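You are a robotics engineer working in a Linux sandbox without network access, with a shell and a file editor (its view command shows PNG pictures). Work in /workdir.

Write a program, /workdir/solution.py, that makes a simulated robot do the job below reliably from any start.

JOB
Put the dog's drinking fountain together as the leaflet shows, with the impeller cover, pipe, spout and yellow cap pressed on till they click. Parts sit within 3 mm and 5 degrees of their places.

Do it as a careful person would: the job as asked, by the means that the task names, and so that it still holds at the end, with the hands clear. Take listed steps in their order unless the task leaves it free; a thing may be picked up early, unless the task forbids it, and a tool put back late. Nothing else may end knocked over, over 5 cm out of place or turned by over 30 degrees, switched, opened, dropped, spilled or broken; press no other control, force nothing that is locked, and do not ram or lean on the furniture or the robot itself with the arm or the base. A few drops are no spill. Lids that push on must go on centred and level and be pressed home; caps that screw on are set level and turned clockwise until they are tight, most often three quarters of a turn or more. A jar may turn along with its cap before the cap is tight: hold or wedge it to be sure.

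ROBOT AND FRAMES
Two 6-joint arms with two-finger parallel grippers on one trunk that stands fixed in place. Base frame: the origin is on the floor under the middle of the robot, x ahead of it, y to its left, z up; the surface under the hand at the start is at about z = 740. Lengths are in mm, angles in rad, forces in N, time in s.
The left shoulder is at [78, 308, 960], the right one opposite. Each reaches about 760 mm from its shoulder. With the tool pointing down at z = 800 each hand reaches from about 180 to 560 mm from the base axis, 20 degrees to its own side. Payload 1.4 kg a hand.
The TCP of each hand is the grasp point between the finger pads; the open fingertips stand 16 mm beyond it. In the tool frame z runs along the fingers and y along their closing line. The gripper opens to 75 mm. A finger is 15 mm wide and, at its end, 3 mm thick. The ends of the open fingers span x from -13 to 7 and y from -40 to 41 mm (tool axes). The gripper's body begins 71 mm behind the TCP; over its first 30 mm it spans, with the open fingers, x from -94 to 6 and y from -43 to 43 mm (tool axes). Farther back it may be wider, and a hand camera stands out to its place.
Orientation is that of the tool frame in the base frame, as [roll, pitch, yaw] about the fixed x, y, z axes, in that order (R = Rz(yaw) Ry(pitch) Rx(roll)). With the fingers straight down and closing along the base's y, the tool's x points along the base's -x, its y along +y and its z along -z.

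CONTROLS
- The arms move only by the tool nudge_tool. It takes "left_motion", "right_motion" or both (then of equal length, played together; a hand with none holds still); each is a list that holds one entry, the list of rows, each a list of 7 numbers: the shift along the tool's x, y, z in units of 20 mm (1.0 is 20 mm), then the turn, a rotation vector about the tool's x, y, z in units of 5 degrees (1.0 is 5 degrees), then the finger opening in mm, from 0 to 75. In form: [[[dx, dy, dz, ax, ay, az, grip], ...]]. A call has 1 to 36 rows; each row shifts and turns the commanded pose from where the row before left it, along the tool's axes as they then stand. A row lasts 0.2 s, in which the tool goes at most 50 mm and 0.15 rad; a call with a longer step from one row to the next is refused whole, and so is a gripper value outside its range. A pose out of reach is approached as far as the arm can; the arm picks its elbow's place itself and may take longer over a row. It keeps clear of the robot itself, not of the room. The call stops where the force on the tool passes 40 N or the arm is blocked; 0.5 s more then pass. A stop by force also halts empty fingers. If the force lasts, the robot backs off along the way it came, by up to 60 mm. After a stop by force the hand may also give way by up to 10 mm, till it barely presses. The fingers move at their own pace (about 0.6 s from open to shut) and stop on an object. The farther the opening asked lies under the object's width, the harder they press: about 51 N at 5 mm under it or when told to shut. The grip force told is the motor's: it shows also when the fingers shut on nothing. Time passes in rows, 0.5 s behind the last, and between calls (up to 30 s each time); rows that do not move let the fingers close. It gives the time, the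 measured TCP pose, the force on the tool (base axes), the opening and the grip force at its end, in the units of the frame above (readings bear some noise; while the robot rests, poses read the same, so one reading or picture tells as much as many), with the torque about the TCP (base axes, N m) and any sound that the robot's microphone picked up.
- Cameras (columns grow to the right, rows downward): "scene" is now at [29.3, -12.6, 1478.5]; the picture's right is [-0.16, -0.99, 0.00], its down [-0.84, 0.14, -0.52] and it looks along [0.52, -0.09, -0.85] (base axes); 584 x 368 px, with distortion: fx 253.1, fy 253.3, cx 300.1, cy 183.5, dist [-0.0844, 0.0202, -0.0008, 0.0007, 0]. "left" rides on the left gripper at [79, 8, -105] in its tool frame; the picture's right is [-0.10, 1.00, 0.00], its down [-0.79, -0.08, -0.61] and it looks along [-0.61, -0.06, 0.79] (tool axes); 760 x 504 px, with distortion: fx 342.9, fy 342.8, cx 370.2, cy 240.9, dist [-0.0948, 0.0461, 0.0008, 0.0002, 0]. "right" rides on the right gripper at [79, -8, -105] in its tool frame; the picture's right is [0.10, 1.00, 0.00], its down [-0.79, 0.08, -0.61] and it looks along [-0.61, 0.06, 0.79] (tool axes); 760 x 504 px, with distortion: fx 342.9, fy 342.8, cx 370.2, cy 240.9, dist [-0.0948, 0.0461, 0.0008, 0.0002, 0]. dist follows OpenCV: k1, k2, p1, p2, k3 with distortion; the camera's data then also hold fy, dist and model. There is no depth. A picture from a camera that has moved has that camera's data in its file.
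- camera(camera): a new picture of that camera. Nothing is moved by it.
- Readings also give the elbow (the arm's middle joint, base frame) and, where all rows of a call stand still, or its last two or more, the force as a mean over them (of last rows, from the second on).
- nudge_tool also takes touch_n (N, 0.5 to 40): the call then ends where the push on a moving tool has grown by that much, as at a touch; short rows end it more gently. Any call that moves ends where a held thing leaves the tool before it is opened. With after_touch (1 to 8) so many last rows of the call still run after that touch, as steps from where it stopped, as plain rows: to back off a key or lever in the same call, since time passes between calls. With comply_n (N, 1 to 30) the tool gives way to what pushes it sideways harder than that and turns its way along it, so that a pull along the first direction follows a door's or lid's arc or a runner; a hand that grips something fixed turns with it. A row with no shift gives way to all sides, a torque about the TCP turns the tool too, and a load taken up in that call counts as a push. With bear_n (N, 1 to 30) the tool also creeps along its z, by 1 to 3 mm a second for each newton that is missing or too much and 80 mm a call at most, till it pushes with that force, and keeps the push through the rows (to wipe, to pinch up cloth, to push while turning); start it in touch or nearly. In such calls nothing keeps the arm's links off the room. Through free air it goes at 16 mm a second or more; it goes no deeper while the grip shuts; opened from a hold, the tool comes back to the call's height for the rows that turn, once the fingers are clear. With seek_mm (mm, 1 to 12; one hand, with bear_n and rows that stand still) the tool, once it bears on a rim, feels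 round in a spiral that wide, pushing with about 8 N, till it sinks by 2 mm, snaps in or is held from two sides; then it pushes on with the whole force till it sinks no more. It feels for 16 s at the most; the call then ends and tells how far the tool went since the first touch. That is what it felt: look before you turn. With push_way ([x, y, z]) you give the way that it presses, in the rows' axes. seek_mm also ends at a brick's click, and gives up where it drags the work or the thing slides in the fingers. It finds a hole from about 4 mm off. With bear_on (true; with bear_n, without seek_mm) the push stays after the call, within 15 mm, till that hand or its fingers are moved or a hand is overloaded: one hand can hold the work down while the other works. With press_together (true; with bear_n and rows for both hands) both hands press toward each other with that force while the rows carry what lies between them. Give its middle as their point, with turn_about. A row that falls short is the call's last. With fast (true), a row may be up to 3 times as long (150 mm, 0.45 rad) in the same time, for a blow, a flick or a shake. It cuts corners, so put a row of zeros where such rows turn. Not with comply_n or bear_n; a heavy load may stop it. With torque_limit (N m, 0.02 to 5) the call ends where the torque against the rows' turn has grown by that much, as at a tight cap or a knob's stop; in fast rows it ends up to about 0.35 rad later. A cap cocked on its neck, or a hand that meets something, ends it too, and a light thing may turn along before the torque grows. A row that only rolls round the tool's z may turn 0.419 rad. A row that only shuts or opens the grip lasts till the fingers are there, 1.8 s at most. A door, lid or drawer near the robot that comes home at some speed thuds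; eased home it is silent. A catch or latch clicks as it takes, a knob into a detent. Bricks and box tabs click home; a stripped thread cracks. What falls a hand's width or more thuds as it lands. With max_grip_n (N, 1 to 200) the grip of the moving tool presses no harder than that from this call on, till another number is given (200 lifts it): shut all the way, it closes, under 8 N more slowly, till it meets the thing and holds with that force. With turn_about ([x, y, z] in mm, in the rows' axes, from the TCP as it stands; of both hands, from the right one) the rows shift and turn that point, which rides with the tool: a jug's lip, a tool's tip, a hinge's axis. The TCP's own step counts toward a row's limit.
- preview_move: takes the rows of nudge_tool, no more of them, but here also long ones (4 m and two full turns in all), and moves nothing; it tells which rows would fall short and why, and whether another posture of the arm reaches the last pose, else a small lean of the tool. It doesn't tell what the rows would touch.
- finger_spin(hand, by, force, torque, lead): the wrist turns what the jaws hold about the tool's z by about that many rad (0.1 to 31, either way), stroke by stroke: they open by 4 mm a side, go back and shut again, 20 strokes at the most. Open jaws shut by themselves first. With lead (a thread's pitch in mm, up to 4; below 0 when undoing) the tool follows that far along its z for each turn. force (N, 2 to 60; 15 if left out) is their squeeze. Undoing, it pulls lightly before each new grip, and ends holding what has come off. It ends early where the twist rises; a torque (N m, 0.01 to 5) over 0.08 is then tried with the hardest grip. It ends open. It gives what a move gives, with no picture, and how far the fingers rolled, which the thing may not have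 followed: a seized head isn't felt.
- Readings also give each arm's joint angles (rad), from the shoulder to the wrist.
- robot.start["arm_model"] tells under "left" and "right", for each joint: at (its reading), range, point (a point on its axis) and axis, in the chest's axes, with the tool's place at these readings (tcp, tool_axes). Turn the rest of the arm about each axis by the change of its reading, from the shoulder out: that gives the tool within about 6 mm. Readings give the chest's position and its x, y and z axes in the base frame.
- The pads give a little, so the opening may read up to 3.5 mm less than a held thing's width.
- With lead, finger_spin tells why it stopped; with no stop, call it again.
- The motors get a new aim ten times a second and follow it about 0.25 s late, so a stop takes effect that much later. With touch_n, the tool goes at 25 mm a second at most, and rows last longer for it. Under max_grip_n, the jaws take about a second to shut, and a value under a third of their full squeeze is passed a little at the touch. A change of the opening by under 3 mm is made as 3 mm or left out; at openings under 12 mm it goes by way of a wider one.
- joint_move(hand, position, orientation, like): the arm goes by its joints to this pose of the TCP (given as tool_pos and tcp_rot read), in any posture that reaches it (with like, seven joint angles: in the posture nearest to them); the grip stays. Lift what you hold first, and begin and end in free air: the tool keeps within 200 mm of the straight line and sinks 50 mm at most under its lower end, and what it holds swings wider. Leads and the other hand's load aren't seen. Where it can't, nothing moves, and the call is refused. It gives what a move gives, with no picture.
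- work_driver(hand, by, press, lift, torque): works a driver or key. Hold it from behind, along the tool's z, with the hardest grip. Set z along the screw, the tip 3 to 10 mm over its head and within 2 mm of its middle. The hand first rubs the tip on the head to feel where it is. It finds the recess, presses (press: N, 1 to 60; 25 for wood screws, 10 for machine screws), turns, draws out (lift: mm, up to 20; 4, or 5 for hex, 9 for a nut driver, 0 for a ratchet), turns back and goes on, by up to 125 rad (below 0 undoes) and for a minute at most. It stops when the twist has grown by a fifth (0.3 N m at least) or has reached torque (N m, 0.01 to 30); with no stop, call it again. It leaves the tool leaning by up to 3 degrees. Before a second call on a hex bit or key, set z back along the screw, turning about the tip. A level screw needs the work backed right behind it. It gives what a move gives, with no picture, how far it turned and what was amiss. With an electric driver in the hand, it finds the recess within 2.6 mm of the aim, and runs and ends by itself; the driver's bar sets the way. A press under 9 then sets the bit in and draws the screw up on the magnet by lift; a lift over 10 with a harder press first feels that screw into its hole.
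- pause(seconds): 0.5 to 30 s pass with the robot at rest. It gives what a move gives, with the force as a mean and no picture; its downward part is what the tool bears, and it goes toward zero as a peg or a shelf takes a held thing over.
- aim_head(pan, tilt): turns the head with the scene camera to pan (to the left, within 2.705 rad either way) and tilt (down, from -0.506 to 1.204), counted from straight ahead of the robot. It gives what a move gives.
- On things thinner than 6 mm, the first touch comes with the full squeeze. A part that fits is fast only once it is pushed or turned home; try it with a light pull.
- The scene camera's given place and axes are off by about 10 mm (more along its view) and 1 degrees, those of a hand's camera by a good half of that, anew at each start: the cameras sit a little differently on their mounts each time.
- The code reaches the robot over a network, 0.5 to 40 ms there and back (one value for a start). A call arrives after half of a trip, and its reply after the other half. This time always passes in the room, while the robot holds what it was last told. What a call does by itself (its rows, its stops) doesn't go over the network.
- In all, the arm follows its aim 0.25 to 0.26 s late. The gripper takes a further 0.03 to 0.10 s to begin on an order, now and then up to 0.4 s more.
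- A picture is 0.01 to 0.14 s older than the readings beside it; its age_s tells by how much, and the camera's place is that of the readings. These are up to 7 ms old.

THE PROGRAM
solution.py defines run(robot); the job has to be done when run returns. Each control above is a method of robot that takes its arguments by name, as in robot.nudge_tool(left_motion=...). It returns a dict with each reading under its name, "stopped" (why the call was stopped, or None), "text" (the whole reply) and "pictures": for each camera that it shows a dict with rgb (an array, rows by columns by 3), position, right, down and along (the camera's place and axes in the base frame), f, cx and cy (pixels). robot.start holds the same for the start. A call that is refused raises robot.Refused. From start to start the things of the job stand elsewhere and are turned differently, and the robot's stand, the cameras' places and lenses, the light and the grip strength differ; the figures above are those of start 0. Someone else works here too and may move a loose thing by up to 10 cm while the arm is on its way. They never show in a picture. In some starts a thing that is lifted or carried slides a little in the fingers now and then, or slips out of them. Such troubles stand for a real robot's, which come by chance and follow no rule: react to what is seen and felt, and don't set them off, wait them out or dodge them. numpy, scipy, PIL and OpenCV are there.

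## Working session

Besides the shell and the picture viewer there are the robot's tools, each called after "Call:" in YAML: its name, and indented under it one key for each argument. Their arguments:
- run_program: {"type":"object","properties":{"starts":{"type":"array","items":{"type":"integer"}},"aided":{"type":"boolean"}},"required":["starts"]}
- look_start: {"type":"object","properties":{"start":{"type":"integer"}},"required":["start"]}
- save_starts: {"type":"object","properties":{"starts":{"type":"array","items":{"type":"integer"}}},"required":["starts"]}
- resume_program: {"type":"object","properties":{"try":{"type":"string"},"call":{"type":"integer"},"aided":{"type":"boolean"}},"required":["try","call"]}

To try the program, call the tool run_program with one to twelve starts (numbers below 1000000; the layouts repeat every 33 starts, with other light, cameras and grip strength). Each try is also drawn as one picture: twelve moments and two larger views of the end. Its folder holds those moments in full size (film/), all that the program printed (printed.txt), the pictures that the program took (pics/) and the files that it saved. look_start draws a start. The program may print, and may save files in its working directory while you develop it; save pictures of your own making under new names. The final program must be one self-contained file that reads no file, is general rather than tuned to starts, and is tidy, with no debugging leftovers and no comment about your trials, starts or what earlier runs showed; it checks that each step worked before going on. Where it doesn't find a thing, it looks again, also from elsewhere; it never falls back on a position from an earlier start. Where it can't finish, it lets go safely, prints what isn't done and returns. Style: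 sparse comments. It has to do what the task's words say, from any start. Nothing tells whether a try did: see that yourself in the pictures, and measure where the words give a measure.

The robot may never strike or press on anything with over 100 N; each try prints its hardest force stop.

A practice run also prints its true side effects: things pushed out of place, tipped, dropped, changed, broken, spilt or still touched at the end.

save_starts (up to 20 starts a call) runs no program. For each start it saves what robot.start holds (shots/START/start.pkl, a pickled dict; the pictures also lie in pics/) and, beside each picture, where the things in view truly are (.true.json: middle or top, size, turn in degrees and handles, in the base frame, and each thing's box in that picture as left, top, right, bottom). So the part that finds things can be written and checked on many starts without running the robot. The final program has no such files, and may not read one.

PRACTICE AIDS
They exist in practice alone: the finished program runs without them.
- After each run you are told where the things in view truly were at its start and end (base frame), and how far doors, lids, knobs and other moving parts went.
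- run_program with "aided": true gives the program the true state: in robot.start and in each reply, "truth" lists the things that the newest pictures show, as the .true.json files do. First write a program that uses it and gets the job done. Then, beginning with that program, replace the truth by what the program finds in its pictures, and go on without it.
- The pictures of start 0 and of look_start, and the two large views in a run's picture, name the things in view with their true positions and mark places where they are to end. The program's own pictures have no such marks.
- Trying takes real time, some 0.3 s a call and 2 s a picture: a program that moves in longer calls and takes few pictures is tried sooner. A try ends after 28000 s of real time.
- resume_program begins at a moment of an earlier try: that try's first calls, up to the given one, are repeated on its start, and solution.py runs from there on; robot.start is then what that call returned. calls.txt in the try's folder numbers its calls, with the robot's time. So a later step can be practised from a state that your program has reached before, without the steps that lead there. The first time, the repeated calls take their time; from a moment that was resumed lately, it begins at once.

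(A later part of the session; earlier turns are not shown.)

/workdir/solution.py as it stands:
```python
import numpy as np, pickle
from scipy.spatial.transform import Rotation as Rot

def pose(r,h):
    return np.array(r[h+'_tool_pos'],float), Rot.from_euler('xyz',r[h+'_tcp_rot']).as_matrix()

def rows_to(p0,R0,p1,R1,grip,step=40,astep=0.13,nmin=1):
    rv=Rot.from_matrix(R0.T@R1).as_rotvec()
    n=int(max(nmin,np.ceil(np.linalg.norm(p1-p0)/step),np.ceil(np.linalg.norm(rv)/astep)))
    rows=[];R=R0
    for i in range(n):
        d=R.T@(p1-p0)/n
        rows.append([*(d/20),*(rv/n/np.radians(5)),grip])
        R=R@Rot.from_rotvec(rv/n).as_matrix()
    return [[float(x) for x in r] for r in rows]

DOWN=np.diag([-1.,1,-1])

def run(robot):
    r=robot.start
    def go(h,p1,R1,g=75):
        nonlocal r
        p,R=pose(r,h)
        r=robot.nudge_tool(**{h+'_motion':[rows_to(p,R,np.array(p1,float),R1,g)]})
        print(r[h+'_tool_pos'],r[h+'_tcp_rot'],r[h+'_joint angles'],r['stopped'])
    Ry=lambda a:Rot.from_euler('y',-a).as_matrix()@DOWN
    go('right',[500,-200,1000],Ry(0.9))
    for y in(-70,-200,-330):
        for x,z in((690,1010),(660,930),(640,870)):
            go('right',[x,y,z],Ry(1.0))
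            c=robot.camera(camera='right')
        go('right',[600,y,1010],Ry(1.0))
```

View /workdir/out/leaf2.png

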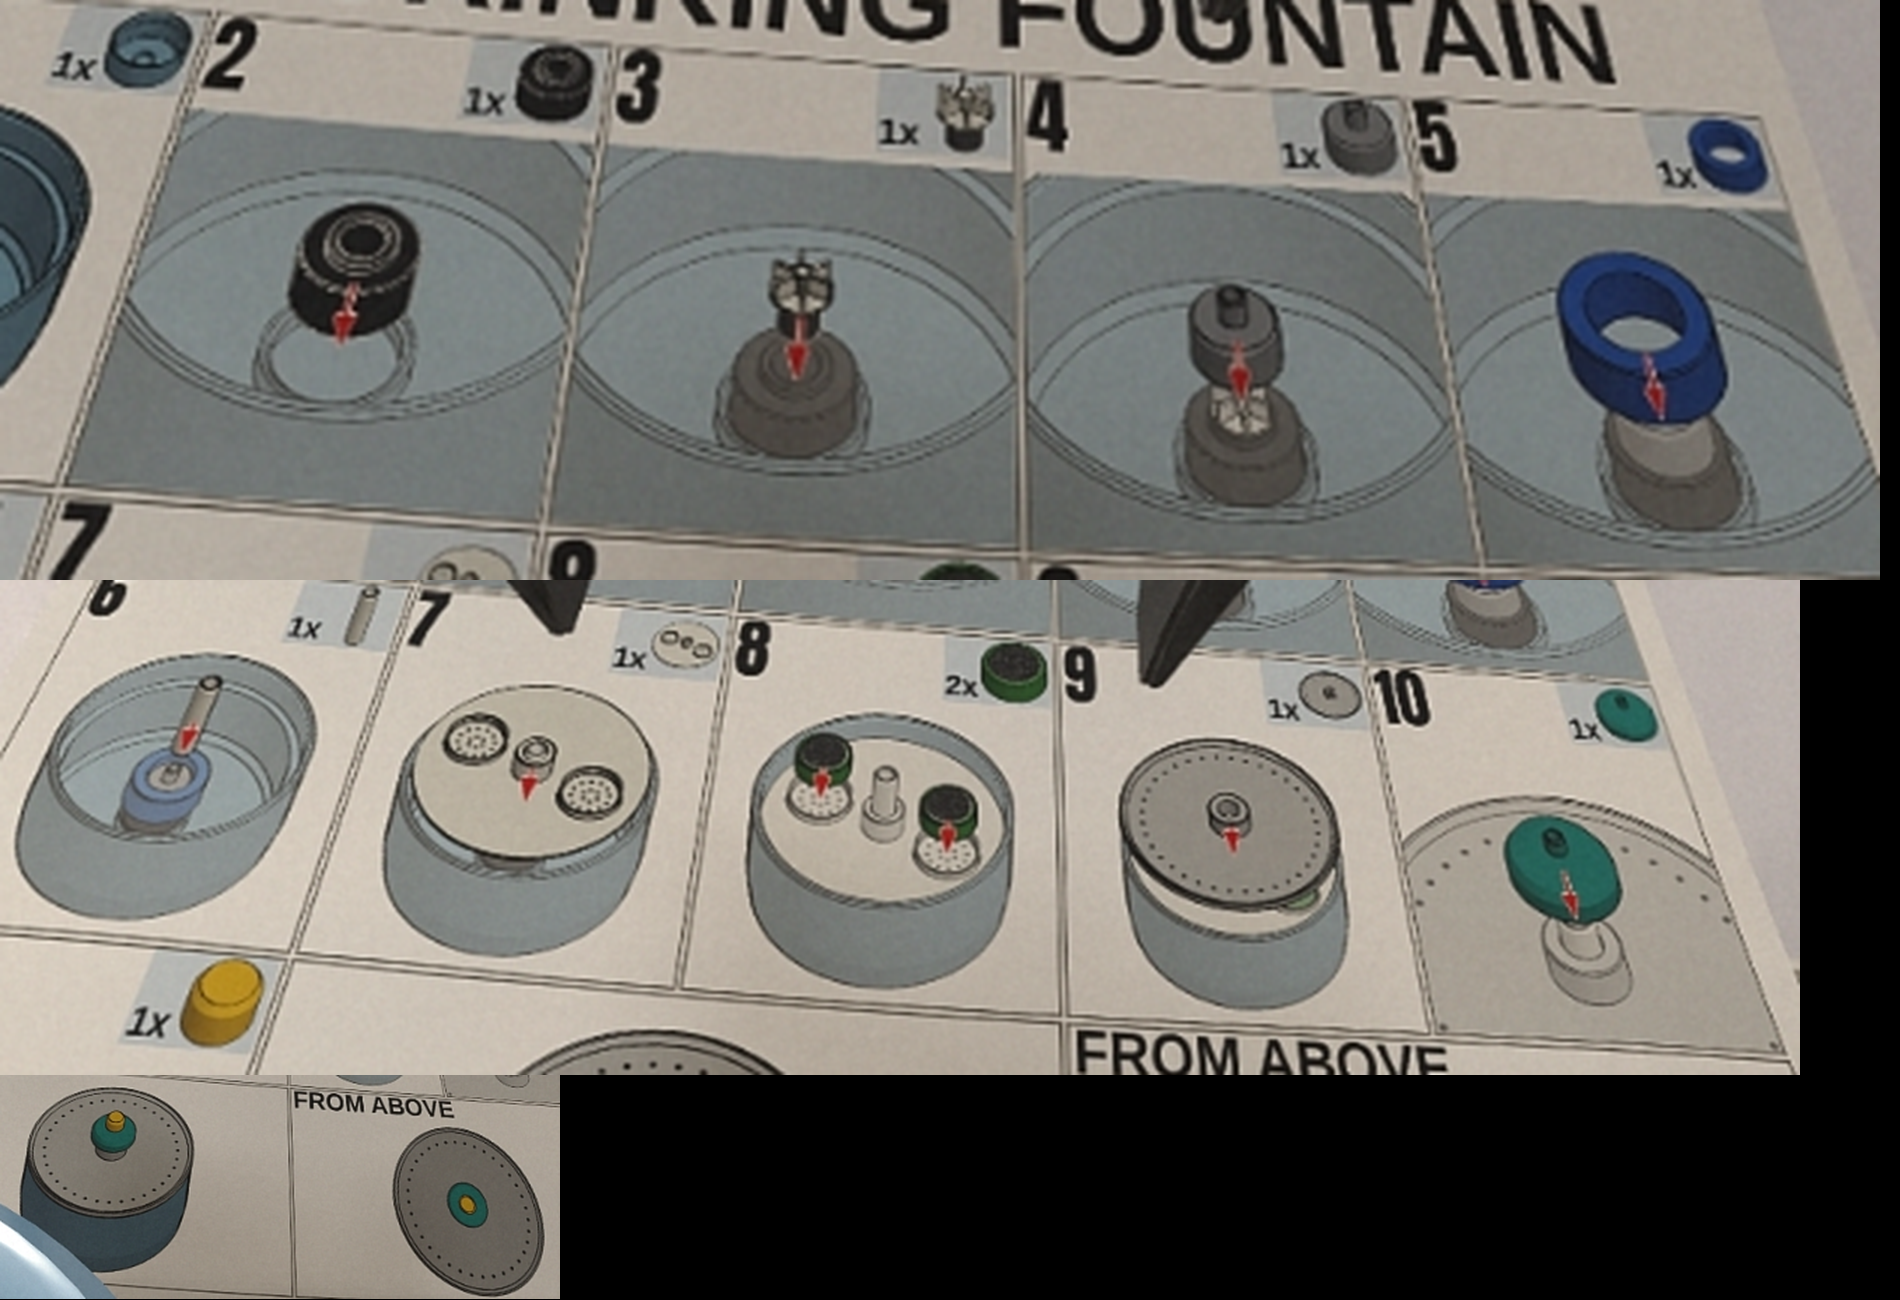

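```bash
cd /workdir; pip list 2>/dev/null | head -50; free -g; cat > dev/kin.py <<'E'
import numpy as np
from scipy.spatial.transform import Rotation as Rot
import cv2
J=[0,1,3,4,5,6]
def rod(v): return cv2.Rodrigues(np.asarray(v,float))[0]
def rotvec(R): return Rot.from_matrix(R).as_rotvec()
class Kin:
    def __init__(s,start,h):
        m=start['arm_model'][h]
        C=np.array(start['chest axes'],float).T; c=np.array(start['chest position'],float)
        s.at=np.array(m['at'])[J]; s.lim=np.array(m['range'])[J]
        s.pt=np.array(m['point'])[J]@C.T+c; s.ax=np.array(m['axis'])[J]@C.T
        s.ax/=np.linalg.norm(s.ax,axis=1)[:,None]
        s.p=C@np.array(m['tcp'])+c
        u,_,v=np.linalg.svd(C@np.array(m['tool_axes']).T); s.R=u@v
    def fk(s,q,jac=False):
        R=np.eye(3);t=np.zeros(3);A=[];P=[]
        for i in range(6):
            A.append(R@s.ax[i]);P.append(R@s.pt[i]+t)
            Ri=rod(s.ax[i]*(q[i]-s.at[i]))
            t=t+R@(s.pt[i]-Ri@s.pt[i]);R=R@Ri
        p=R@s.p+t
        if jac:
            A=np.array(A);return p,R@s.R,np.vstack([np.cross(A,p-np.array(P)).T,A.T])
        return p,R@s.R
    def ik(s,p,R,q0=None,margin=0.0):
        q=s.at.copy() if q0 is None else q0.copy()
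        W=np.array([1,1,1,200,200,200.])
        for it in range(60):
            p0,R0,Jm=s.fk(q,True)
            e=np.r_[p-p0,rotvec(R@R0.T)]*W
            if np.linalg.norm(e)<0.05:break
            Jw=Jm*W[:,None]
            dq=np.linalg.solve(Jw.T@Jw+30*np.eye(6),Jw.T@e)
            dq*=min(1,0.4/abs(dq).max())
            q=np.clip(q+dq,s.lim[:,0]+margin,s.lim[:,1]-margin)
        return q,np.linalg.norm(e)
DOWN=np.diag([-1.,1,-1])
def orient(yaw,pitch): return rod([0,0,yaw])@rod([0,-pitch,0])@DOWN
E
cat > dev/t1.py <<'E'
import sys;sys.path.insert(0,'dev')
from kin import *
import pickle,json,re,ast
st=pickle.load(open('shots/0/start.pkl','rb'))
k=Kin(st,'right')
for l in open('runs/005_start0/printed.txt'):
    a=[ast.literal_eval(x) for x in re.findall(r'\[.*?\]',l)]
    if len(a)<3: continue
    p,R=k.fk(np.array(a[2])[J]); print((p-a[0]).round(1),np.degrees(rotvec(R@Rot.from_euler('xyz',a[1]).as_matrix().T)).round(2))
def things(s):
    th={}
    for c in ['scene','left','right']:
        for t in json.load(open(f'shots/{s}/pics/000_{c}.true.json'))['things']:
            th[(t['name'],tuple(t['centre']))]=t
    return list(th.values())
for s in range(33):
    th=things(s); out=[]
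    for t in th:
        c=np.array(t['centre']); n=t['name']
        if n in('drying board','leaflet'):continue
        out.append((n.split()[-1][:5],int(np.hypot(*(c[:2]-[60,300]))),int(np.hypot(*(c[:2]-[60,-300])))))
    print(s,' '.join(f'{a}:{b}/{c}' for a,b,c in sorted(out)))
E
python3 dev/t1.py
```

```text
               total        used        free      shared  buff/cache   available
Mem:               3           0           3           0           0           3
Swap:              0           0           0
[ 0.4  0.4 -0. ] [ 0.03 -0.12  0.04]
[ 0.1  0.2 -0.9] [ 0.04  0.01 -0.05]
[-0.   0.2 -0.1] [ 0.02 -0.    0.04]
[ 0.2  0.1 -0. ] [-0.   -0.07 -0.02]
[ 0.4 -0.4  0.1] [ 0.01  0.02 -0.  ]
[ 0.1 -0.3 -0.2] [0.01 0.08 0.04]
[ 0.1  0.8 -0.5] [-0.01  0.01  0.08]
[ 0.1 -0.2 -0.6] [-0.04  0.07  0.03]
[ 0.2 -0.2  0.1] [ 0.01  0.01 -0.13]
[ 0.3  0.1 -0.9] [-0.    0.04 -0.  ]
[ 0.1 -0.3  0.1] [-0.01 -0.04  0.01]
[-0.3 -0.1 -0.8] [0.02 0.09 0.  ]
[ 0.5 -0.5 -0.1] [-0.1  -0.09 -0.07]
0 basin:620/477 cover:534/583 dish:970/528 filte:306/645 filte:406/594 impel:339/572 motor:390/490 pipe:592/636 plate:520/759 ring:769/381 spout:820/527
1 basin:598/503 cap:748/316 cover:503/609 dish:918/540 filte:318/679 filte:327/600 impel:398/538 motor:346/524 pipe:550/645 plate:491/773 ring:676/341 spout:808/552
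2 basin:514/408 cap:761/305 cover:514/657 dish:919/492 filte:296/669 filte:331/581 impel:445/569 motor:326/494 pipe:523/617 plate:479/768 ring:650/277 spout:742/433
3 basin:565/473 cap:724/401 cover:500/641 dish:928/540 filte:306/707 filte:334/637 impel:467/596 motor:367/519 pipe:578/699 plate:510/796 ring:791/332
4 basin:503/540 cap:627/479 cover:445/688 dish:780/349 filte:256/693 filte:316/791 impel:352/626 motor:275/580 pipe:493/697 plate:480/849 ring:572/296 spout:709/478
5 basin:600/482 cap:758/277 cover:481/594 dish:913/500 filte:285/694 filte:300/521 impel:384/543 motor:364/458 pipe:533/627 plate:455/748 ring:618/286
6 basin:567/483 cap:769/472 cover:541/622 dish:924/555 filte:348/637 filte:358/715 impel:492/582 motor:377/493 pipe:585/665 plate:487/722 ring:642/363 spout:754/350
7 basin:526/446 cap:670/222 cover:415/513 dish:847/462 filte:240/671 filte:281/610 impel:360/487 motor:303/512 pipe:472/558 plate:444/709 ring:612/318 spout:726/462
8 basin:583/408 cap:637/215 cover:378/559 dish:912/491 filte:315/618 filte:447/614 impel:371/505 motor:304/492 pipe:527/617 plate:481/758 ring:744/273 spout:780/473
9 basin:549/384 cap:801/434 cover:492/562 dish:983/551 filte:282/583 filte:318/536 impel:273/721 motor:374/422 pipe:545/618 plate:412/721 ring:836/352 spout:739/350
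10 basin:614/469 cap:816/454 cover:473/549 dish:947/473 filte:307/644 filte:345/566 impel:424/504 motor:378/453 pipe:529/602 plate:471/698 ring:722/305 spout:780/392
11 basin:595/435 cap:677/300 cover:458/530 dish:839/392 filte:227/608 filte:360/500 impel:284/531 motor:330/432 pipe:492/560 plate:383/673 ring:712/216 spout:758/454
12 basin:530/484 cap:679/429 cover:462/593 dish:828/444 filte:249/655 filte:267/722 impel:286/567 motor:350/546 pipe:498/659 plate:452/744 ring:612/354 spout:706/485
13 basin:603/465 cap:724/388 cover:507/547 dish:930/451 filte:304/666 filte:329/557 impel:366/505 motor:414/469 pipe:565/599 plate:514/739 ring:702/326 spout:832/510
14 basin:621/544 cap:705/350 cover:502/608 dish:896/499 filte:304/603 filte:506/679 impel:448/538 motor:337/516 pipe:562/658 plate:491/806 ring:712/305 spout:700/459
15 basin:675/463 cap:875/424 cover:491/516 dish:1028/614 filte:357/648 filte:400/547 impel:563/582 motor:497/436 pipe:656/647 plate:569/760 ring:773/354 spout:902/618
16 basin:443/404 cap:793/430 cover:275/621 dish:762/279 filte:191/634 filte:268/550 impel:268/711 motor:311/503 pipe:474/647 plate:420/774 ring:577/207 spout:644/401
17 basin:469/414 cap:722/431 cover:379/654 dish:749/281 filte:218/681 filte:331/529 impel:295/618 motor:262/491 pipe:461/623 plate:374/773 ring:578/294 spout:657/431
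18 basin:552/431 cap:708/435 cover:508/614 dish:908/553 filte:340/719 filte:346/643 impel:502/667 motor:383/561 pipe:567/699 plate:523/789 ring:762/394 spout:778/551
19 basin:546/447 cap:669/400 cover:304/566 dish:838/361 filte:226/526 filte:246/674 impel:291/626 motor:323/417 pipe:475/578 plate:458/729 ring:646/235 spout:740/436
20 basin:443/457 cap:585/384 cover:422/645 dish:750/354 filte:268/715 filte:315/791 impel:346/621 motor:302/560 pipe:483/694 plate:430/782 ring:518/287 spout:677/491
21 basin:603/519 cap:809/347 cover:494/638 dish:939/530 filte:327/721 filte:340/596 impel:454/539 motor:427/621 pipe:565/652 plate:527/798 ring:661/335 spout:748/492
22 basin:465/416 cap:663/211 cover:414/592 dish:842/428 filte:221/708 filte:239/649 impel:262/546 motor:280/502 pipe:457/614 plate:407/745 ring:579/247 spout:671/429
23 basin:484/440 cap:711/391 cover:467/650 dish:879/474 filte:286/732 filte:438/692 impel:326/600 motor:347/560 pipe:528/701 plate:436/810 ring:636/258 spout:707/472
24 basin:523/405 cap:770/282 cover:412/506 dish:861/462 filte:247/567 filte:250/644 impel:328/510 motor:287/467 pipe:496/603 plate:435/765 ring:675/239 spout:692/374
25 basin:538/453 cap:706/389 cover:489/615 dish:947/541 filte:296/667 filte:330/547 impel:322/597 motor:422/652 pipe:547/668 plate:425/769 ring:643/317 spout:759/468
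26 basin:612/432 cap:830/508 cover:505/546 dish:935/492 filte:255/604 filte:317/567 impel:349/458 motor:410/428 pipe:540/604 plate:484/731 ring:686/287 spout:769/287
27 basin:463/408 cap:634/313 cover:408/591 dish:795/332 filte:219/683 filte:227/625 impel:355/551 motor:233/533 pipe:467/637 plate:444/781 ring:603/217 spout:784/468
28 basin:539/453 cap:726/409 cover:439/529 dish:889/473 filte:209/645 filte:310/599 impel:364/498 motor:287/512 pipe:474/581 plate:455/722 ring:603/279 spout:727/251
29 basin:458/424 cap:636/366 cover:386/618 dish:847/465 filte:215/711 filte:243/599 impel:312/499 motor:258/535 pipe:468/635 plate:432/800 ring:603/231 spout:676/457
30 basin:552/440 cap:809/491 cover:498/609 dish:896/476 filte:306/704 filte:349/562 impel:444/564 motor:382/520 pipe:558/660 plate:487/767 ring:651/349 spout:755/511
31 basin:529/484 cap:663/271 cover:476/618 dish:858/454 filte:270/678 filte:288/594 impel:375/603 motor:416/645 pipe:511/684 plate:430/780 ring:634/369 spout:567/255
32 basin:571/439 cap:751/464 cover:398/504 dish:937/574 filte:382/595 filte:532/602 impel:374/655 motor:442/548 pipe:576/646 plate:533/784 ring:735/326 spout:792/544
```

```bash
cd /workdir; cat > dev/head.py <<'E'
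import numpy as np, pickle, cv2, os, sys
from scipy.spatial.transform import Rotation as Rot
np.set_printoptions(suppress=True,precision=2,linewidth=200)
E
cat > dev/base.py <<'E'
def pose(r,h):
    return np.array(r[h+'_tool_pos'],float), Rot.from_euler('xyz',r[h+'_tcp_rot']).as_matrix()
def rows_to(p0,R0,p1,R1,grip,step=40,astep=0.13,nmin=1):
    rv=rotvec(R0.T@R1)
    n=int(max(nmin,np.ceil(np.linalg.norm(p1-p0)/step),np.ceil(np.linalg.norm(rv)/astep)))
    rows=[];R=R0
    for i in range(n):
        d=R.T@(p1-p0)/n
        rows.append([*(d/20),*(rv/n/np.radians(5)),grip])
        R=R@rod(rv/n)
    return [[float(x) for x in r] for r in rows]
class Bot:
    def __init__(s,robot):
        s.robot=robot;s.r=robot.start;s.log=[];s.g={'left':75,'right':75}
        s.kin={h:Kin(robot.start,h) for h in('left','right')}
    def go(s,h,p1,R1=None,g=None,step=40,nmin=1,**kw):
        p,R=pose(s.r,h)
        if g is not None:s.g[h]=g
        s.r=s.robot.nudge_tool(**{h+'_motion':[rows_to(p,R,np.array(p1,float),R if R1 is None else R1,s.g[h],step,nmin=nmin)]},**kw)
        return s.r
    def rel(s,h,d,w=(0,0,0),n=1,hold=0,g=None,**kw):
        p,R=pose(s.r,h)
        if g is not None:s.g[h]=g
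        rows=[[*map(float,R.T@np.array(d,float)/20/n),*map(float,R.T@np.array(w,float)/5/n),s.g[h]]]*n+[[0,0,0,0,0,0,s.g[h]]]*hold
        s.r=s.robot.nudge_tool(**{h+'_motion':[rows]},**kw)
        return s.r
    def shot(s,h,tag=''):
        c=s.robot.camera(camera=h)
        s.log.append(dict(tag=tag,cam=h,pic=c['pictures'][h],r={k:v for k,v in s.r.items() if k not in('pictures','truth')},truth=c.get('truth')))
    def save(s):
        pickle.dump(dict(start=s.robot.start,log=s.log),open('log.pkl','wb'))
E
cat > dev/mk.sh <<'E'
#!/bin/bash
cd /workdir; cat dev/head.py dev/kin.py dev/base.py dev/$1.py > solution.py
E
chmod +x dev/mk.sh
cat > dev/e1.py <<'E'
def run(robot):
    print(os.getcwd(),sys.version)
    b=Bot(robot);h='right'
    b.go(h,[400,-250,900],orient(0.15,0))
    def st(d,w=(0,0,0),**k):
        p0,R0=pose(b.r,h);r=b.rel(h,d,w,**k);p,R=pose(r,h)
        print(d,w,k,'->',p-p0,np.degrees(rotvec(R@R0.T)),'at',p,'F',r[h+'_ft_force'],r['time_s'],r['stopped'])
    for i in range(2): st((0,0,0))
    for ax in range(3):
        for a,n in((0.5,6),(-0.5,6),(2,2),(-2,2),(20,1),(-20,1)):
            for i in range(n):
                d=[0,0,0];d[ax]=a;st(d)
    for ax in range(3):
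        for a,n in((0.5,3),(-0.5,3)):
            for i in range(n):
                d=[0,0,0];d[ax]=a;st((0,0,0),d)
E
dev/mk.sh e1
```

```text
(no output)
```

Call:
run_program:
  starts: [0]

```text
start 0: the program ran to its end; ended at 55 s after 75 calls; force stops 0; side effects: none; picture: runs/006_start0/film.png
truly, at the start (base frame, mm): fountain basin middle [507.0, -131.0, 786.0], turned 164.0 degrees; pump motor middle [378.0, 74.0, 763.0], turned 5.0 degrees; pump impeller middle [376.0, 177.0, 763.0], turned 167.0 degrees; foam ring middle [434.0, -373.0, 761.0], turned -26.0 degrees; filter plate middle [579.0, 255.0, 761.0], turned -89.0 degrees; carbon filter middle [365.0, 269.0, 755.0], turned -129.0 degrees; carbon filter middle [440.0, 157.0, 758.0], turned -91.0 degrees; drinking dish middle [525.0, -552.0, 762.0], turned -17.0 degrees; impeller cover middle [530.0, 45.0, 764.0], turned -91.0 degrees; riser pipe middle [595.0, 45.0, 788.0], turned -91.0 degrees; dome spout middle [587.0, -329.0, 763.0], turned -91.0 degrees; drying board middle [491.0, -433.0, 744.0], turned -91.0 degrees; drying board middle [497.0, 156.0, 744.0], turned -91.0 degrees
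truly, at the end (base frame, mm): fountain basin middle [507.0, -131.0, 786.0], turned 164.0 degrees; pump motor middle [378.0, 74.0, 763.0], turned 5.0 degrees; pump impeller middle [376.0, 177.0, 763.0], turned 167.0 degrees; foam ring middle [434.0, -373.0, 761.0], turned -26.0 degrees; filter plate middle [579.0, 255.0, 761.0], turned -89.0 degrees; carbon filter middle [365.0, 269.0, 755.0], turned -129.0 degrees; carbon filter middle [440.0, 157.0, 758.0], turned -91.0 degrees; drinking dish middle [525.0, -552.0, 762.0], turned -17.0 degrees; impeller cover middle [530.0, 45.0, 764.0], turned -91.0 degrees; riser pipe middle [595.0, 45.0, 788.0], turned -91.0 degrees; spout cap middle [554.0, -402.0, 757.0], turned 168.0 degrees; drying board middle [491.0, -433.0, 744.0], turned -91.0 degrees; leaflet middle [799.0, -200.0, 873.0], turned -85.0 degrees; drying board middle [497.0, 156.0, 744.0], turned -91.0 degrees
{} -> [ 0.2  0.1 -0.1] [ 0.02 -0.11  0.  ] at [ 399.2 -249.8  900.6] F [-0.2, 1.3, -0.2] 40.2 None
[0, 0, 20] (0, 0, 0) {} -> [ 0.4 -0.5 16.1] [-0.04  0.28  0.  ] at [ 399.6 -250.3  916.7] F [2.8, 1.3, -0.8] 40.9 None
[0, 0, -20] (0, 0, 0) {} -> [  2.8   0.7 -12.8] [ 0.13 -0.85 -0.  ] at [ 402.4 -249.6  903.9] F [2.2, 0.4, 1.1] 41.6 None
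(0, 0, 0) [0.5, 0, 0] {} -> [-0.9 -0.1 -1.2] [ 0.49  0.19 -0.11] at [ 401.5 -249.7  902.7] F [1.3, 0.1, 0.9] 42.3 None
(0, 0, 0) [0.5, 0, 0] {} -> [-0.5  0.  -0.2] [-0.13  0.1   0.11] at [ 401.  -249.7  902.5] F [0.0, 0.8, 0.4] 43.0 None
(0, 0, 0) [0.5, 0, 0] {} -> [-0.3  0.  -0.8] [ 0.79  0.17 -0.11] at [ 400.7 -249.7  901.7] F [0.9, 0.4, -0.1] 43.8 None
(0, 0, 0) [-0.5, 0, 0] {} -> [ 0.   0.1 -0.1] [-0.22 -0.09  0.23] at [ 400.7 -249.6  901.6] F [1.4, 0.2, -0.4] 44.5 None
(0, 0, 0) [-0.5, 0, 0] {} -> [-0.2 -0.5 -0.2] [-0.2   0.14 -0.  ] at [ 400.5 -250.1  901.4] F [-2.9, -0.2, -0.8] 45.2 None
(0, 0, 0) [-0.5, 0, 0] {} -> [ 0.5  0.4 -0.2] [-0.48 -0.25 -0.  ] at [ 401.  -249.7  901.2] F [-2.8, -0.9, -0.4] 45.9 None
(0, 0, 0) [0, 0.5, 0] {} -> [-1.2 -0.1 -1.1] [ 0.03  0.58 -0.  ] at [ 399.8 -249.8  900.1] F [-0.3, 0.5, -1.7] 46.6 None
(0, 0, 0) [0, 0.5, 0] {} -> [0.1 0.1 0.5] [-0.06  0.4   0.  ] at [ 399.9 -249.7  900.6] F [-2.1, 0.3, -0.2] 47.4 None
(0, 0, 0) [0, 0.5, 0] {} -> [ 0.  -0.4 -0.6] [-0.04  0.28 -0.  ] at [ 399.9 -250.1  900. ] F [-1.5, 0.1, -0.9] 48.1 None
(0, 0, 0) [0, -0.5, 0] {} -> [-0.1  0.2  0.1] [0. 0. 0.] at [ 399.8 -249.9  900.1] F [-1.2, -0.7, -0.4] 48.8 None
(0, 0, 0) [0, -0.5, 0] {} -> [ 0.   0.  -1.2] [ 0.03 -0.17  0.  ] at [ 399.8 -249.9  898.9] F [1.0, 0.1, -0.1] 49.5 None
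(0, 0, 0) [0, -0.5, 0] {} -> [-0.8 -0.1 -0.3] [ 0.06 -0.4   0.  ] at [ 399.  -250.   898.6] F [0.0, -0.1, -0.6] 50.2 None
(0, 0, 0) [0, 0, 0.5] {} -> [ 0.2 -0.2  0. ] [-0.4  -0.06  0.29] at [ 399.2 -250.2  898.6] F [0.2, -0.1, 0.5] 51.0 None
(0, 0, 0) [0, 0, 0.5] {} -> [0.3 0.5 0.4] [ 0.15 -0.21  0.29] at [ 399.5 -249.7  899. ] F [4.1, 0.1, 0.4] 51.7 None
(0, 0, 0) [0, 0, 0.5] {} -> [-1.3 -0.4 -0.2] [0.09 0.13 0.69] at [ 398.2 -250.1  898.8] F [-3.9, -1.7, -2.1] 52.5 None
(0, 0, 0) [0, 0, -0.5] {} -> [ 0.5 -1.1  0.1] [ 0.02 -0.11 -0.17] at [ 398.7 -251.2  898.9] F [-3.4, -0.3, -1.3] 53.2 None
(0, 0, 0) [0, 0, -0.5] {} -> [1.  1.1 0. ] [-0.08 -0.19 -0.29] at [ 399.7 -250.1  898.9] F [0.2, -0.8, -0.1] 53.9 None
(0, 0, 0) [0, 0, -0.5] {} -> [ 0.6 -0.5  1. ] [ 0.02 -0.11 -0.4 ] at [ 400.3 -250.6  899.9] F [1.4, -0.1, 0.3] 54.6 None
```

```bash
cd /workdir; head -56 runs/006_start0/printed.txt | sed 's/(0, 0, 0) {}//' | cut -c1-130
```

```text
/workdir/runs/006_start0 3.13.15 (main, Aug  5 2026, 12:25:43) [GCC 15.3.0]
(0, 0, 0)  -> [-0.2  0.   0.1] [0. 0. 0.] at [ 397.8 -250.4  898.8] F [-0.9, 0.8, 0.1] 2.1 None
(0, 0, 0)  -> [0. 0. 0.] [0. 0. 0.] at [ 397.8 -250.4  898.8] F [-0.9, 1.4, -0.2] 2.8 None
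[0.5, 0, 0]  -> [2.2 0.3 0.9] [ 0.04 -0.28 -0.06] at [ 400.  -250.1  899.7] F [-1.4, -0.2, -0.6] 3.5 None
[0.5, 0, 0]  -> [0. 0. 0.] [0. 0. 0.] at [ 400.  -250.1  899.7] F [-1.1, 0.5, 0.6] 4.2 None
[0.5, 0, 0]  -> [ 0.9 -0.2  0.6] [ 0.08 -0.16 -0.06] at [ 400.9 -250.3  900.3] F [-0.5, 0.5, 1.2] 5.0 None
[0.5, 0, 0]  -> [ 0.1  1.1 -0.3] [-0.08  0.16  0.17] at [ 401.  -249.2  900. ] F [-5.2, -1.5, -0.7] 5.7 None
[0.5, 0, 0]  -> [ 1.4 -0.9  0.7] [ 0.02 -0.17 -0.11] at [ 402.4 -250.1  900.7] F [-0.3, 0.1, 0.3] 6.4 None
[0.5, 0, 0]  -> [0.1 0.  0. ] [0. 0. 0.] at [ 402.5 -250.1  900.7] F [-1.5, 0.0, 0.0] 7.1 None
[-0.5, 0, 0]  -> [0. 0. 0.] [0. 0. 0.] at [ 402.5 -250.1  900.7] F [-1.2, 0.4, -0.4] 7.8 None
[-0.5, 0, 0]  -> [0. 0. 0.] [0. 0. 0.] at [ 402.5 -250.1  900.7] F [-1.6, -0.2, -0.8] 8.6 None
[-0.5, 0, 0]  -> [0.2 0.  0.1] [0. 0. 0.] at [ 402.7 -250.1  900.8] F [0.9, -0.6, 0.0] 9.3 None
[-0.5, 0, 0]  -> [-0.1  0.   0. ] [0. 0. 0.] at [ 402.6 -250.1  900.8] F [-0.7, -1.2, -0.3] 10.0 None
[-0.5, 0, 0]  -> [-1.1 -0.1 -0.5] [-0.01  0.06  0.  ] at [ 401.5 -250.2  900.3] F [1.3, 1.4, -0.3] 10.7 None
[-0.5, 0, 0]  -> [-0.8  0.9 -0.6] [-0.02  0.11  0.23] at [ 400.7 -249.3  899.7] F [3.3, 1.0, -0.5] 11.4 None
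[2, 0, 0]  -> [ 0.3  0.4 -0.2] [0. 0. 0.] at [ 401.  -248.9  899.5] F [0.9, 0.5, 1.6] 12.2 None
[2, 0, 0]  -> [ 2.5 -0.8  1. ] [ 0.03 -0.23 -0.17] at [ 403.5 -249.7  900.5] F [-0.9, -0.7, 0.1] 12.9 None
[-2, 0, 0]  -> [ 0.  -0.1  0.2] [ 0.01 -0.06  0.  ] at [ 403.5 -249.8  900.7] F [0.9, -0.5, 0.5] 13.6 None
[-2, 0, 0]  -> [-2.8 -0.2 -2. ] [-0.08  0.57 -0.06] at [ 400.7 -250.   898.7] F [0.9, 0.4, -0.6] 14.3 None
[20, 0, 0]  -> [18.9  1.7  0.9] [ 0.1  -0.68  0.11] at [ 419.6 -248.3  899.6] F [-2.1, -0.6, 0.0] 15.0 None
[-20, 0, 0]  -> [-19.1  -1.2  -2.4] [-0.13  0.91  0.11] at [ 400.5 -249.5  897.2] F [4.9, 0.1, 0.2] 15.7 None
[0, 0.5, 0]  -> [-1.3 -1.   0. ] [-0.04  0.28 -0.11] at [ 399.2 -250.5  897.2] F [-2.7, -0.8, 0.3] 16.5 None
[0, 0.5, 0]  -> [0.3 0.8 0.1] [ 0.02 -0.11  0.11] at [ 399.5 -249.7  897.3] F [1.0, -0.2, 0.3] 17.2 None
[0, 0.5, 0]  -> [-0.1  0.2  0.2] [0. 0. 0.] at [ 399.4 -249.5  897.5] F [0.1, 0.7, -0.4] 17.9 None
[0, 0.5, 0]  -> [0.4 0.  0.3] [ 0.03 -0.23 -0.11] at [ 399.8 -249.5  897.8] F [4.0, -0.3, 0.2] 18.6 None
[0, 0.5, 0]  -> [-0.3  0.4  0. ] [-0.02  0.11  0.11] at [ 399.5 -249.1  897.8] F [1.6, -0.3, -0.7] 19.3 None
[0, 0.5, 0]  -> [ 0.   0.6 -0.2] [0. 0. 0.] at [ 399.5 -248.5  897.6] F [-0.1, 0.3, 0.0] 20.1 None
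[0, -0.5, 0]  -> [0. 0. 0.] [0. 0. 0.] at [ 399.5 -248.5  897.6] F [-0.8, 0.0, 0.1] 20.8 None
[0, -0.5, 0]  -> [ 0.  -0.2  0.1] [0. 0. 0.] at [ 399.5 -248.7  897.7] F [0.6, -0.1, -0.2] 21.5 None
[0, -0.5, 0]  -> [-0.1 -0.6  0.4] [0. 0. 0.] at [ 399.4 -249.3  898.1] F [-0.1, 0.1, -0.6] 22.2 None
[0, -0.5, 0]  -> [0.1 0.  0. ] [ 0.02 -0.11 -0.11] at [ 399.5 -249.3  898.1] F [0.9, 0.5, 0.1] 22.9 None
[0, -0.5, 0]  -> [-0.3 -0.2  0.2] [0. 0. 0.] at [ 399.2 -249.5  898.3] F [0.7, 0.6, -0.1] 23.6 None
[0, -0.5, 0]  -> [ 0.1 -0.2  0. ] [0. 0. 0.] at [ 399.3 -249.7  898.3] F [0.4, 0.5, -0.6] 24.4 None
[0, 2, 0]  -> [-0.2  1.6 -0.2] [-0.   -0.    0.11] at [ 399.1 -248.1  898.1] F [0.3, -1.2, -0.5] 25.1 None
[0, 2, 0]  -> [0.  1.3 0.2] [ 0.01 -0.06 -0.  ] at [ 399.1 -246.8  898.3] F [1.4, 0.3, 0.4] 25.8 None
[0, -2, 0]  -> [ 0.1 -1.2 -0.1] [ 0.   -0.   -0.11] at [ 399.2 -248.   898.2] F [1.2, 0.3, 0.1] 26.5 None
[0, -2, 0]  -> [ 0.  -1.2  0.1] [0. 0. 0.] at [ 399.2 -249.2  898.3] F [0.9, -0.5, 0.5] 27.2 None
[0, 20, 0]  -> [ 1.7 18.7  3. ] [ 0.1  -0.68  0.17] at [ 400.9 -230.5  901.3] F [-2.0, -0.9, -0.3] 28.0 None
[0, -20, 0]  -> [ -2.3 -19.2  -4.4] [-0.14  0.91 -0.17] at [ 398.6 -249.7  896.9] F [2.1, -0.1, 1.2] 28.7 None
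[0, 0, 0.5]  -> [-0.5 -0.3  0. ] [-0.01  0.06 -0.11] at [ 398.1 -250.   896.9] F [-0.5, 0.0, -0.4] 29.4 None
[0, 0, 0.5]  -> [0.2 0.2 0. ] [-0.    0.    0.11] at [ 398.3 -249.8  896.9] F [-0.7, -0.6, -0.5] 30.1 None
[0, 0, 0.5]  -> [0.7 0.1 1.2] [ 0.01 -0.06 -0.  ] at [ 399.  -249.7  898.1] F [-0.8, 0.4, -0.6] 30.8 None
[0, 0, 0.5]  -> [0.1 0.  0.1] [0. 0. 0.] at [ 399.1 -249.7  898.2] F [0.5, 0.3, -0.6] 31.6 None
[0, 0, 0.5]  -> [0.4 0.3 1.6] [ 0.03 -0.23 -0.  ] at [ 399.5 -249.4  899.8] F [1.1, 1.3, 0.1] 32.3 None
[0, 0, 0.5]  -> [-0.2  0.  -0.1] [0. 0. 0.] at [ 399.3 -249.4  899.7] F [0.5, -0.4, 0.4] 33.0 None
[0, 0, -0.5]  -> [0. 0. 0.] [0. 0. 0.] at [ 399.3 -249.4  899.7] F [1.4, -0.2, -0.2] 33.7 None
[0, 0, -0.5]  -> [0.  0.  0.1] [0. 0. 0.] at [ 399.3 -249.4  899.8] F [1.4, -0.3, 0.4] 34.4 None
[0, 0, -0.5]  -> [ 0.4  0.  -0.2] [ 0.02 -0.11  0.  ] at [ 399.7 -249.4  899.6] F [1.6, -0.1, -0.5] 35.1 None
[0, 0, -0.5]  -> [-0.1 -0.2 -0.1] [-0.02  0.11 -0.  ] at [ 399.6 -249.6  899.5] F [0.1, 0.9, 0.2] 35.9 None
[0, 0, -0.5]  -> [0.  0.  0.1] [0. 0. 0.] at [ 399.6 -249.6  899.6] F [0.4, 0.5, 0.0] 36.6 None
[0, 0, -0.5]  -> [-0.5 -0.5 -1. ] [0. 0. 0.] at [ 399.1 -250.1  898.6] F [1.1, 0.5, -0.1] 37.3 None
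[0, 0, 2]  -> [-0.8  1.1  0.6] [-0.02  0.11  0.11] at [ 398.3 -249.   899.2] F [4.0, 0.5, 0.7] 38.0 None
[0, 0, 2]  -> [ 0.  -1.1  2. ] [ 0.02 -0.11 -0.11] at [ 398.3 -250.1  901.2] F [1.4, 1.3, -0.3] 38.7 None
[0, 0, -2]  -> [ 0.7  0.2 -0.5] [ 0.02 -0.11  0.  ] at [ 399.  -249.9  900.7] F [0.4, 0.5, -0.5] 39.5 None
[0, 0, -2]  -> [ 0.2  0.1 -0.1] [ 0.02 -0.11  0.  ] at [ 399.2 -249.8  900.6] F [-0.2, 1.3, -0.2] 40.2 None
[0, 0, 20]  -> [ 0.4 -0.5 16.1] [-0.04  0.28  0.  ] at [ 399.6 -250.3  916.7] F [2.8, 1.3, -0.8] 40.9 None
```

```bash
cd /workdir; cat > dev/truth.py <<'E'
import json
def things(s):
    th={}
    for c in ['scene','left','right']:
        for t in json.load(open(f'/workdir/shots/{s}/pics/000_{c}.true.json'))['things']:
            th[(t['name'],tuple(t['centre']))]=t
    return list(th.values())
E
python3 -c "
import sys;sys.path.insert(0,'dev')
from truth import *
for t in things(17):print(t['name'],t['centre'],t['tilt'],t['yaw'])
"
cat >> dev/base.py <<'E'
class Bot2(Bot):
    def __init__(s,robot):
        super().__init__(robot)
        s.cmd={h:pose(s.r,h) for h in('left','right')}
    def to(s,h,p1,R1=None,g=None,step=40,nmin=1,**kw):
        p,R=s.cmd[h]
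        if g is not None:s.g[h]=g
        R1=R if R1 is None else R1;p1=np.array(p1,float)
        s.r=s.robot.nudge_tool(**{h+'_motion':[rows_to(p,R,p1,R1,s.g[h],step,nmin=nmin)]},**kw)
        s.cmd[h]=(p1,R1)
        pm,Rm=pose(s.r,h)
        if s.r['stopped'] or np.linalg.norm(pm-p1)>12:
            print('off',pm-p1,s.r['stopped']);s.cmd[h]=(pm,Rm)
        return s.r
def heading(h,p):
    return np.arctan2(p[1]-(300 if h=='left' else -300),p[0]-60)
E
cat > dev/e2.py <<'E'
sys.path.insert(0,'/workdir/dev')
from truth import things
def run(robot):
    b=Bot2(robot)
    th=things(17)
    b.to('right',[250,-480,980],orient(-0.6,0))
    for h in('left','right'):
        for t in th:
            c=np.array(t['centre']);n=t['name']
            if n in('drying board','leaflet'):continue
            if n!='fountain basin' and (h=='left')!=(n in('pump motor','pump impeller','impeller cover','riser pipe','filter plate','carbon filter')):continue
            top=t['foot_top_z'][1];y=heading(h,c)
            u=np.array([np.cos(y),np.sin(y),0])
            b.to(h,[*(c-20*u)[:2],890],orient(y,0.25));b.shot(h,n)
            if n=='fountain basin':
                views=[(0,850,0,0.1),(0,790,0,0.05),(-30,860,0.5,0.2),(-30,860,-0.5,0.2)]
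            elif n=='riser pipe': views=[(-10,top+25,0,0.1),(-25,top+25,0,0.6)]
            else: views=[(0,top+22,0,0.0),(0,top+25,0,0.6),(0,top+30,0.9,-0.3 if np.linalg.norm(c[:2]-[60,300 if h=='left' else -300])<400 else 0.1)]
            for d,z,dy,th_ in views:
                if b.cmd[h][0][2]<800 and n=='fountain basin': b.to(h,[*c[:2],860])
                b.to(h,[*(c+d*u)[:2],z],orient(y+dy,th_));b.shot(h,n)
            b.to(h,[*(c-20*u)[:2],890],orient(y,0.25))
        b.to(h,[250,480 if h=='left' else -480,960],orient(0.6 if h=='left' else -0.6,0))
    b.shot('scene')
    b.save()
E
dev/mk.sh e2
```

```text
fountain basin [383.0, -41.0, 786.0] 0 176.0
pump motor [271.0, 144.0, 763.0] 0 146.0
pump impeller [351.0, 246.0, 763.0] 0 -65.0
foam ring [339.0, -207.0, 761.0] 0 153.0
filter plate [426.0, 381.0, 761.0] 0 -81.0
carbon filter [273.0, 347.0, 758.0] 0 15.0
carbon filter [351.0, 142.0, 758.0] 0 -125.0
drinking dish [322.0, -402.0, 762.0] 0 -31.0
impeller cover [434.0, 237.0, 764.0] 0 44.0
riser pipe [495.0, 146.0, 788.0] 0 -82.0
dome spout [481.0, -205.0, 763.0] 0 -165.0
spout cap [491.0, -280.0, 757.0] 0 -124.0
drying board [380.0, 240.0, 744.0] 0 -82.0
drying board [376.0, -321.0, 744.0] 0 -87.0
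leaflet [671.0, 24.0, 873.0] 0 -90.0
```

Call:
run_program:
  starts: [17]
  aided: true

```text
start 17: the program ran to its end; ended at 122 s after 125 calls; force stops 0; side effects: none; picture: runs/007_start17/film.png
truly, at the start (base frame, mm): fountain basin middle [383.0, -41.0, 786.0], turned 176.0 degrees; pump motor middle [271.0, 144.0, 763.0], turned 146.0 degrees; pump impeller middle [351.0, 246.0, 763.0], turned -65.0 degrees; foam ring middle [339.0, -207.0, 761.0], turned 153.0 degrees; filter plate middle [426.0, 381.0, 761.0], turned -81.0 degrees; carbon filter middle [273.0, 347.0, 758.0], turned 15.0 degrees; carbon filter middle [351.0, 142.0, 758.0], turned -125.0 degrees; drinking dish middle [322.0, -402.0, 762.0], turned -31.0 degrees; impeller cover middle [434.0, 237.0, 764.0], turned 44.0 degrees; riser pipe middle [495.0, 146.0, 788.0], turned -82.0 degrees; dome spout middle [481.0, -205.0, 763.0], turned -165.0 degrees; spout cap middle [491.0, -280.0, 757.0], turned -124.0 degrees; drying board middle [380.0, 240.0, 744.0], turned -82.0 degrees; drying board middle [376.0, -321.0, 744.0], turned -87.0 degrees; leaflet middle [671.0, 24.0, 873.0], turned -90.0 degrees
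truly, at the end (base frame, mm): fountain basin middle [383.0, -41.0, 786.0], turned 176.0 degrees; pump motor middle [271.0, 144.0, 763.0], turned 146.0 degrees; pump impeller middle [351.0, 246.0, 763.0], turned -65.0 degrees; foam ring middle [339.0, -207.0, 761.0], turned 153.0 degrees; filter plate middle [426.0, 381.0, 761.0], turned -81.0 degrees; carbon filter middle [273.0, 347.0, 758.0], turned 15.0 degrees; carbon filter middle [351.0, 142.0, 758.0], turned -125.0 degrees; drinking dish middle [322.0, -402.0, 762.0], turned -31.0 degrees; impeller cover middle [381.0, 216.0, 764.0], turned 45.0 degrees; riser pipe middle [495.0, 146.0, 788.0], turned -82.0 degrees; dome spout middle [481.0, -205.0, 763.0], turned -165.0 degrees; spout cap middle [491.0, -280.0, 757.0], turned -124.0 degrees; drying board middle [376.0, -321.0, 744.0], turned -87.0 degrees; drying board middle [380.0, 240.0, 744.0], turned -82.0 degrees
off [ 9.63 -9.38  4.3 ] None
off [25.63  6.41 -1.  ] None
```

```bash
cd /workdir; cat > dev/mont.py <<'E'
import pickle,sys,numpy as np,cv2
def mont(ims,cols,path,labels=None):
    h=max(i.shape[0] for i in ims);w=max(i.shape[1] for i in ims)
    rows=-(-len(ims)//cols);W=np.zeros((rows*h,cols*w,3),np.uint8)
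    for k,i in enumerate(ims):
        i=np.ascontiguousarray(i).copy()
        if labels: cv2.putText(i,str(labels[k]),(3,14),0,0.5,(255,255,0),1)
        W[k//cols*h:k//cols*h+i.shape[0],k%cols*w:k%cols*w+i.shape[1]]=i
    cv2.imwrite(path,W[:,:,::-1])
E
python3 - <<'E'
import sys;sys.path.insert(0,'dev')
from mont import *
L=pickle.load(open('runs/007_start17/log.pkl','rb'))['log']
print([(i,l['tag'][-6:]) for i,l in enumerate(L)])
idx=[0,1,2,3,5,6,13,14,15]
mont([cv2.resize(L[i]['pic']['rgb'][::-1,::-1],None,fx=0.8,fy=0.8,interpolation=cv2.INTER_AREA) for i in idx],3,'out/a.png',idx)
E
```

```text
[(0, ' basin'), (1, ' basin'), (2, ' basin'), (3, ' basin'), (4, ' basin'), (5, ' motor'), (6, ' motor'), (7, ' motor'), (8, ' motor'), (9, 'peller'), (10, 'peller'), (11, 'peller'), (12, 'peller'), (13, ' plate'), (14, ' plate'), (15, ' plate'), (16, ' plate'), (17, 'filter'), (18, 'filter'), (19, 'filter'), (20, 'filter'), (21, 'filter'), (22, 'filter'), (23, 'filter'), (24, 'filter'), (25, ' cover'), (26, ' cover'), (27, ' cover'), (28, ' cover'), (29, 'r pipe'), (30, 'r pipe'), (31, 'r pipe'), (32, ' basin'), (33, ' basin'), (34, ' basin'), (35, ' basin'), (36, ' basin'), (37, 'm ring'), (38, 'm ring'), (39, 'm ring'), (40, 'm ring'), (41, 'g dish'), (42, 'g dish'), (43, 'g dish'), (44, 'g dish'), (45, ' spout'), (46, ' spout'), (47, ' spout'), (48, ' spout'), (49, 'ut cap'), (50, 'ut cap'), (51, 'ut cap'), (52, 'ut cap'), (53, '')]
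```

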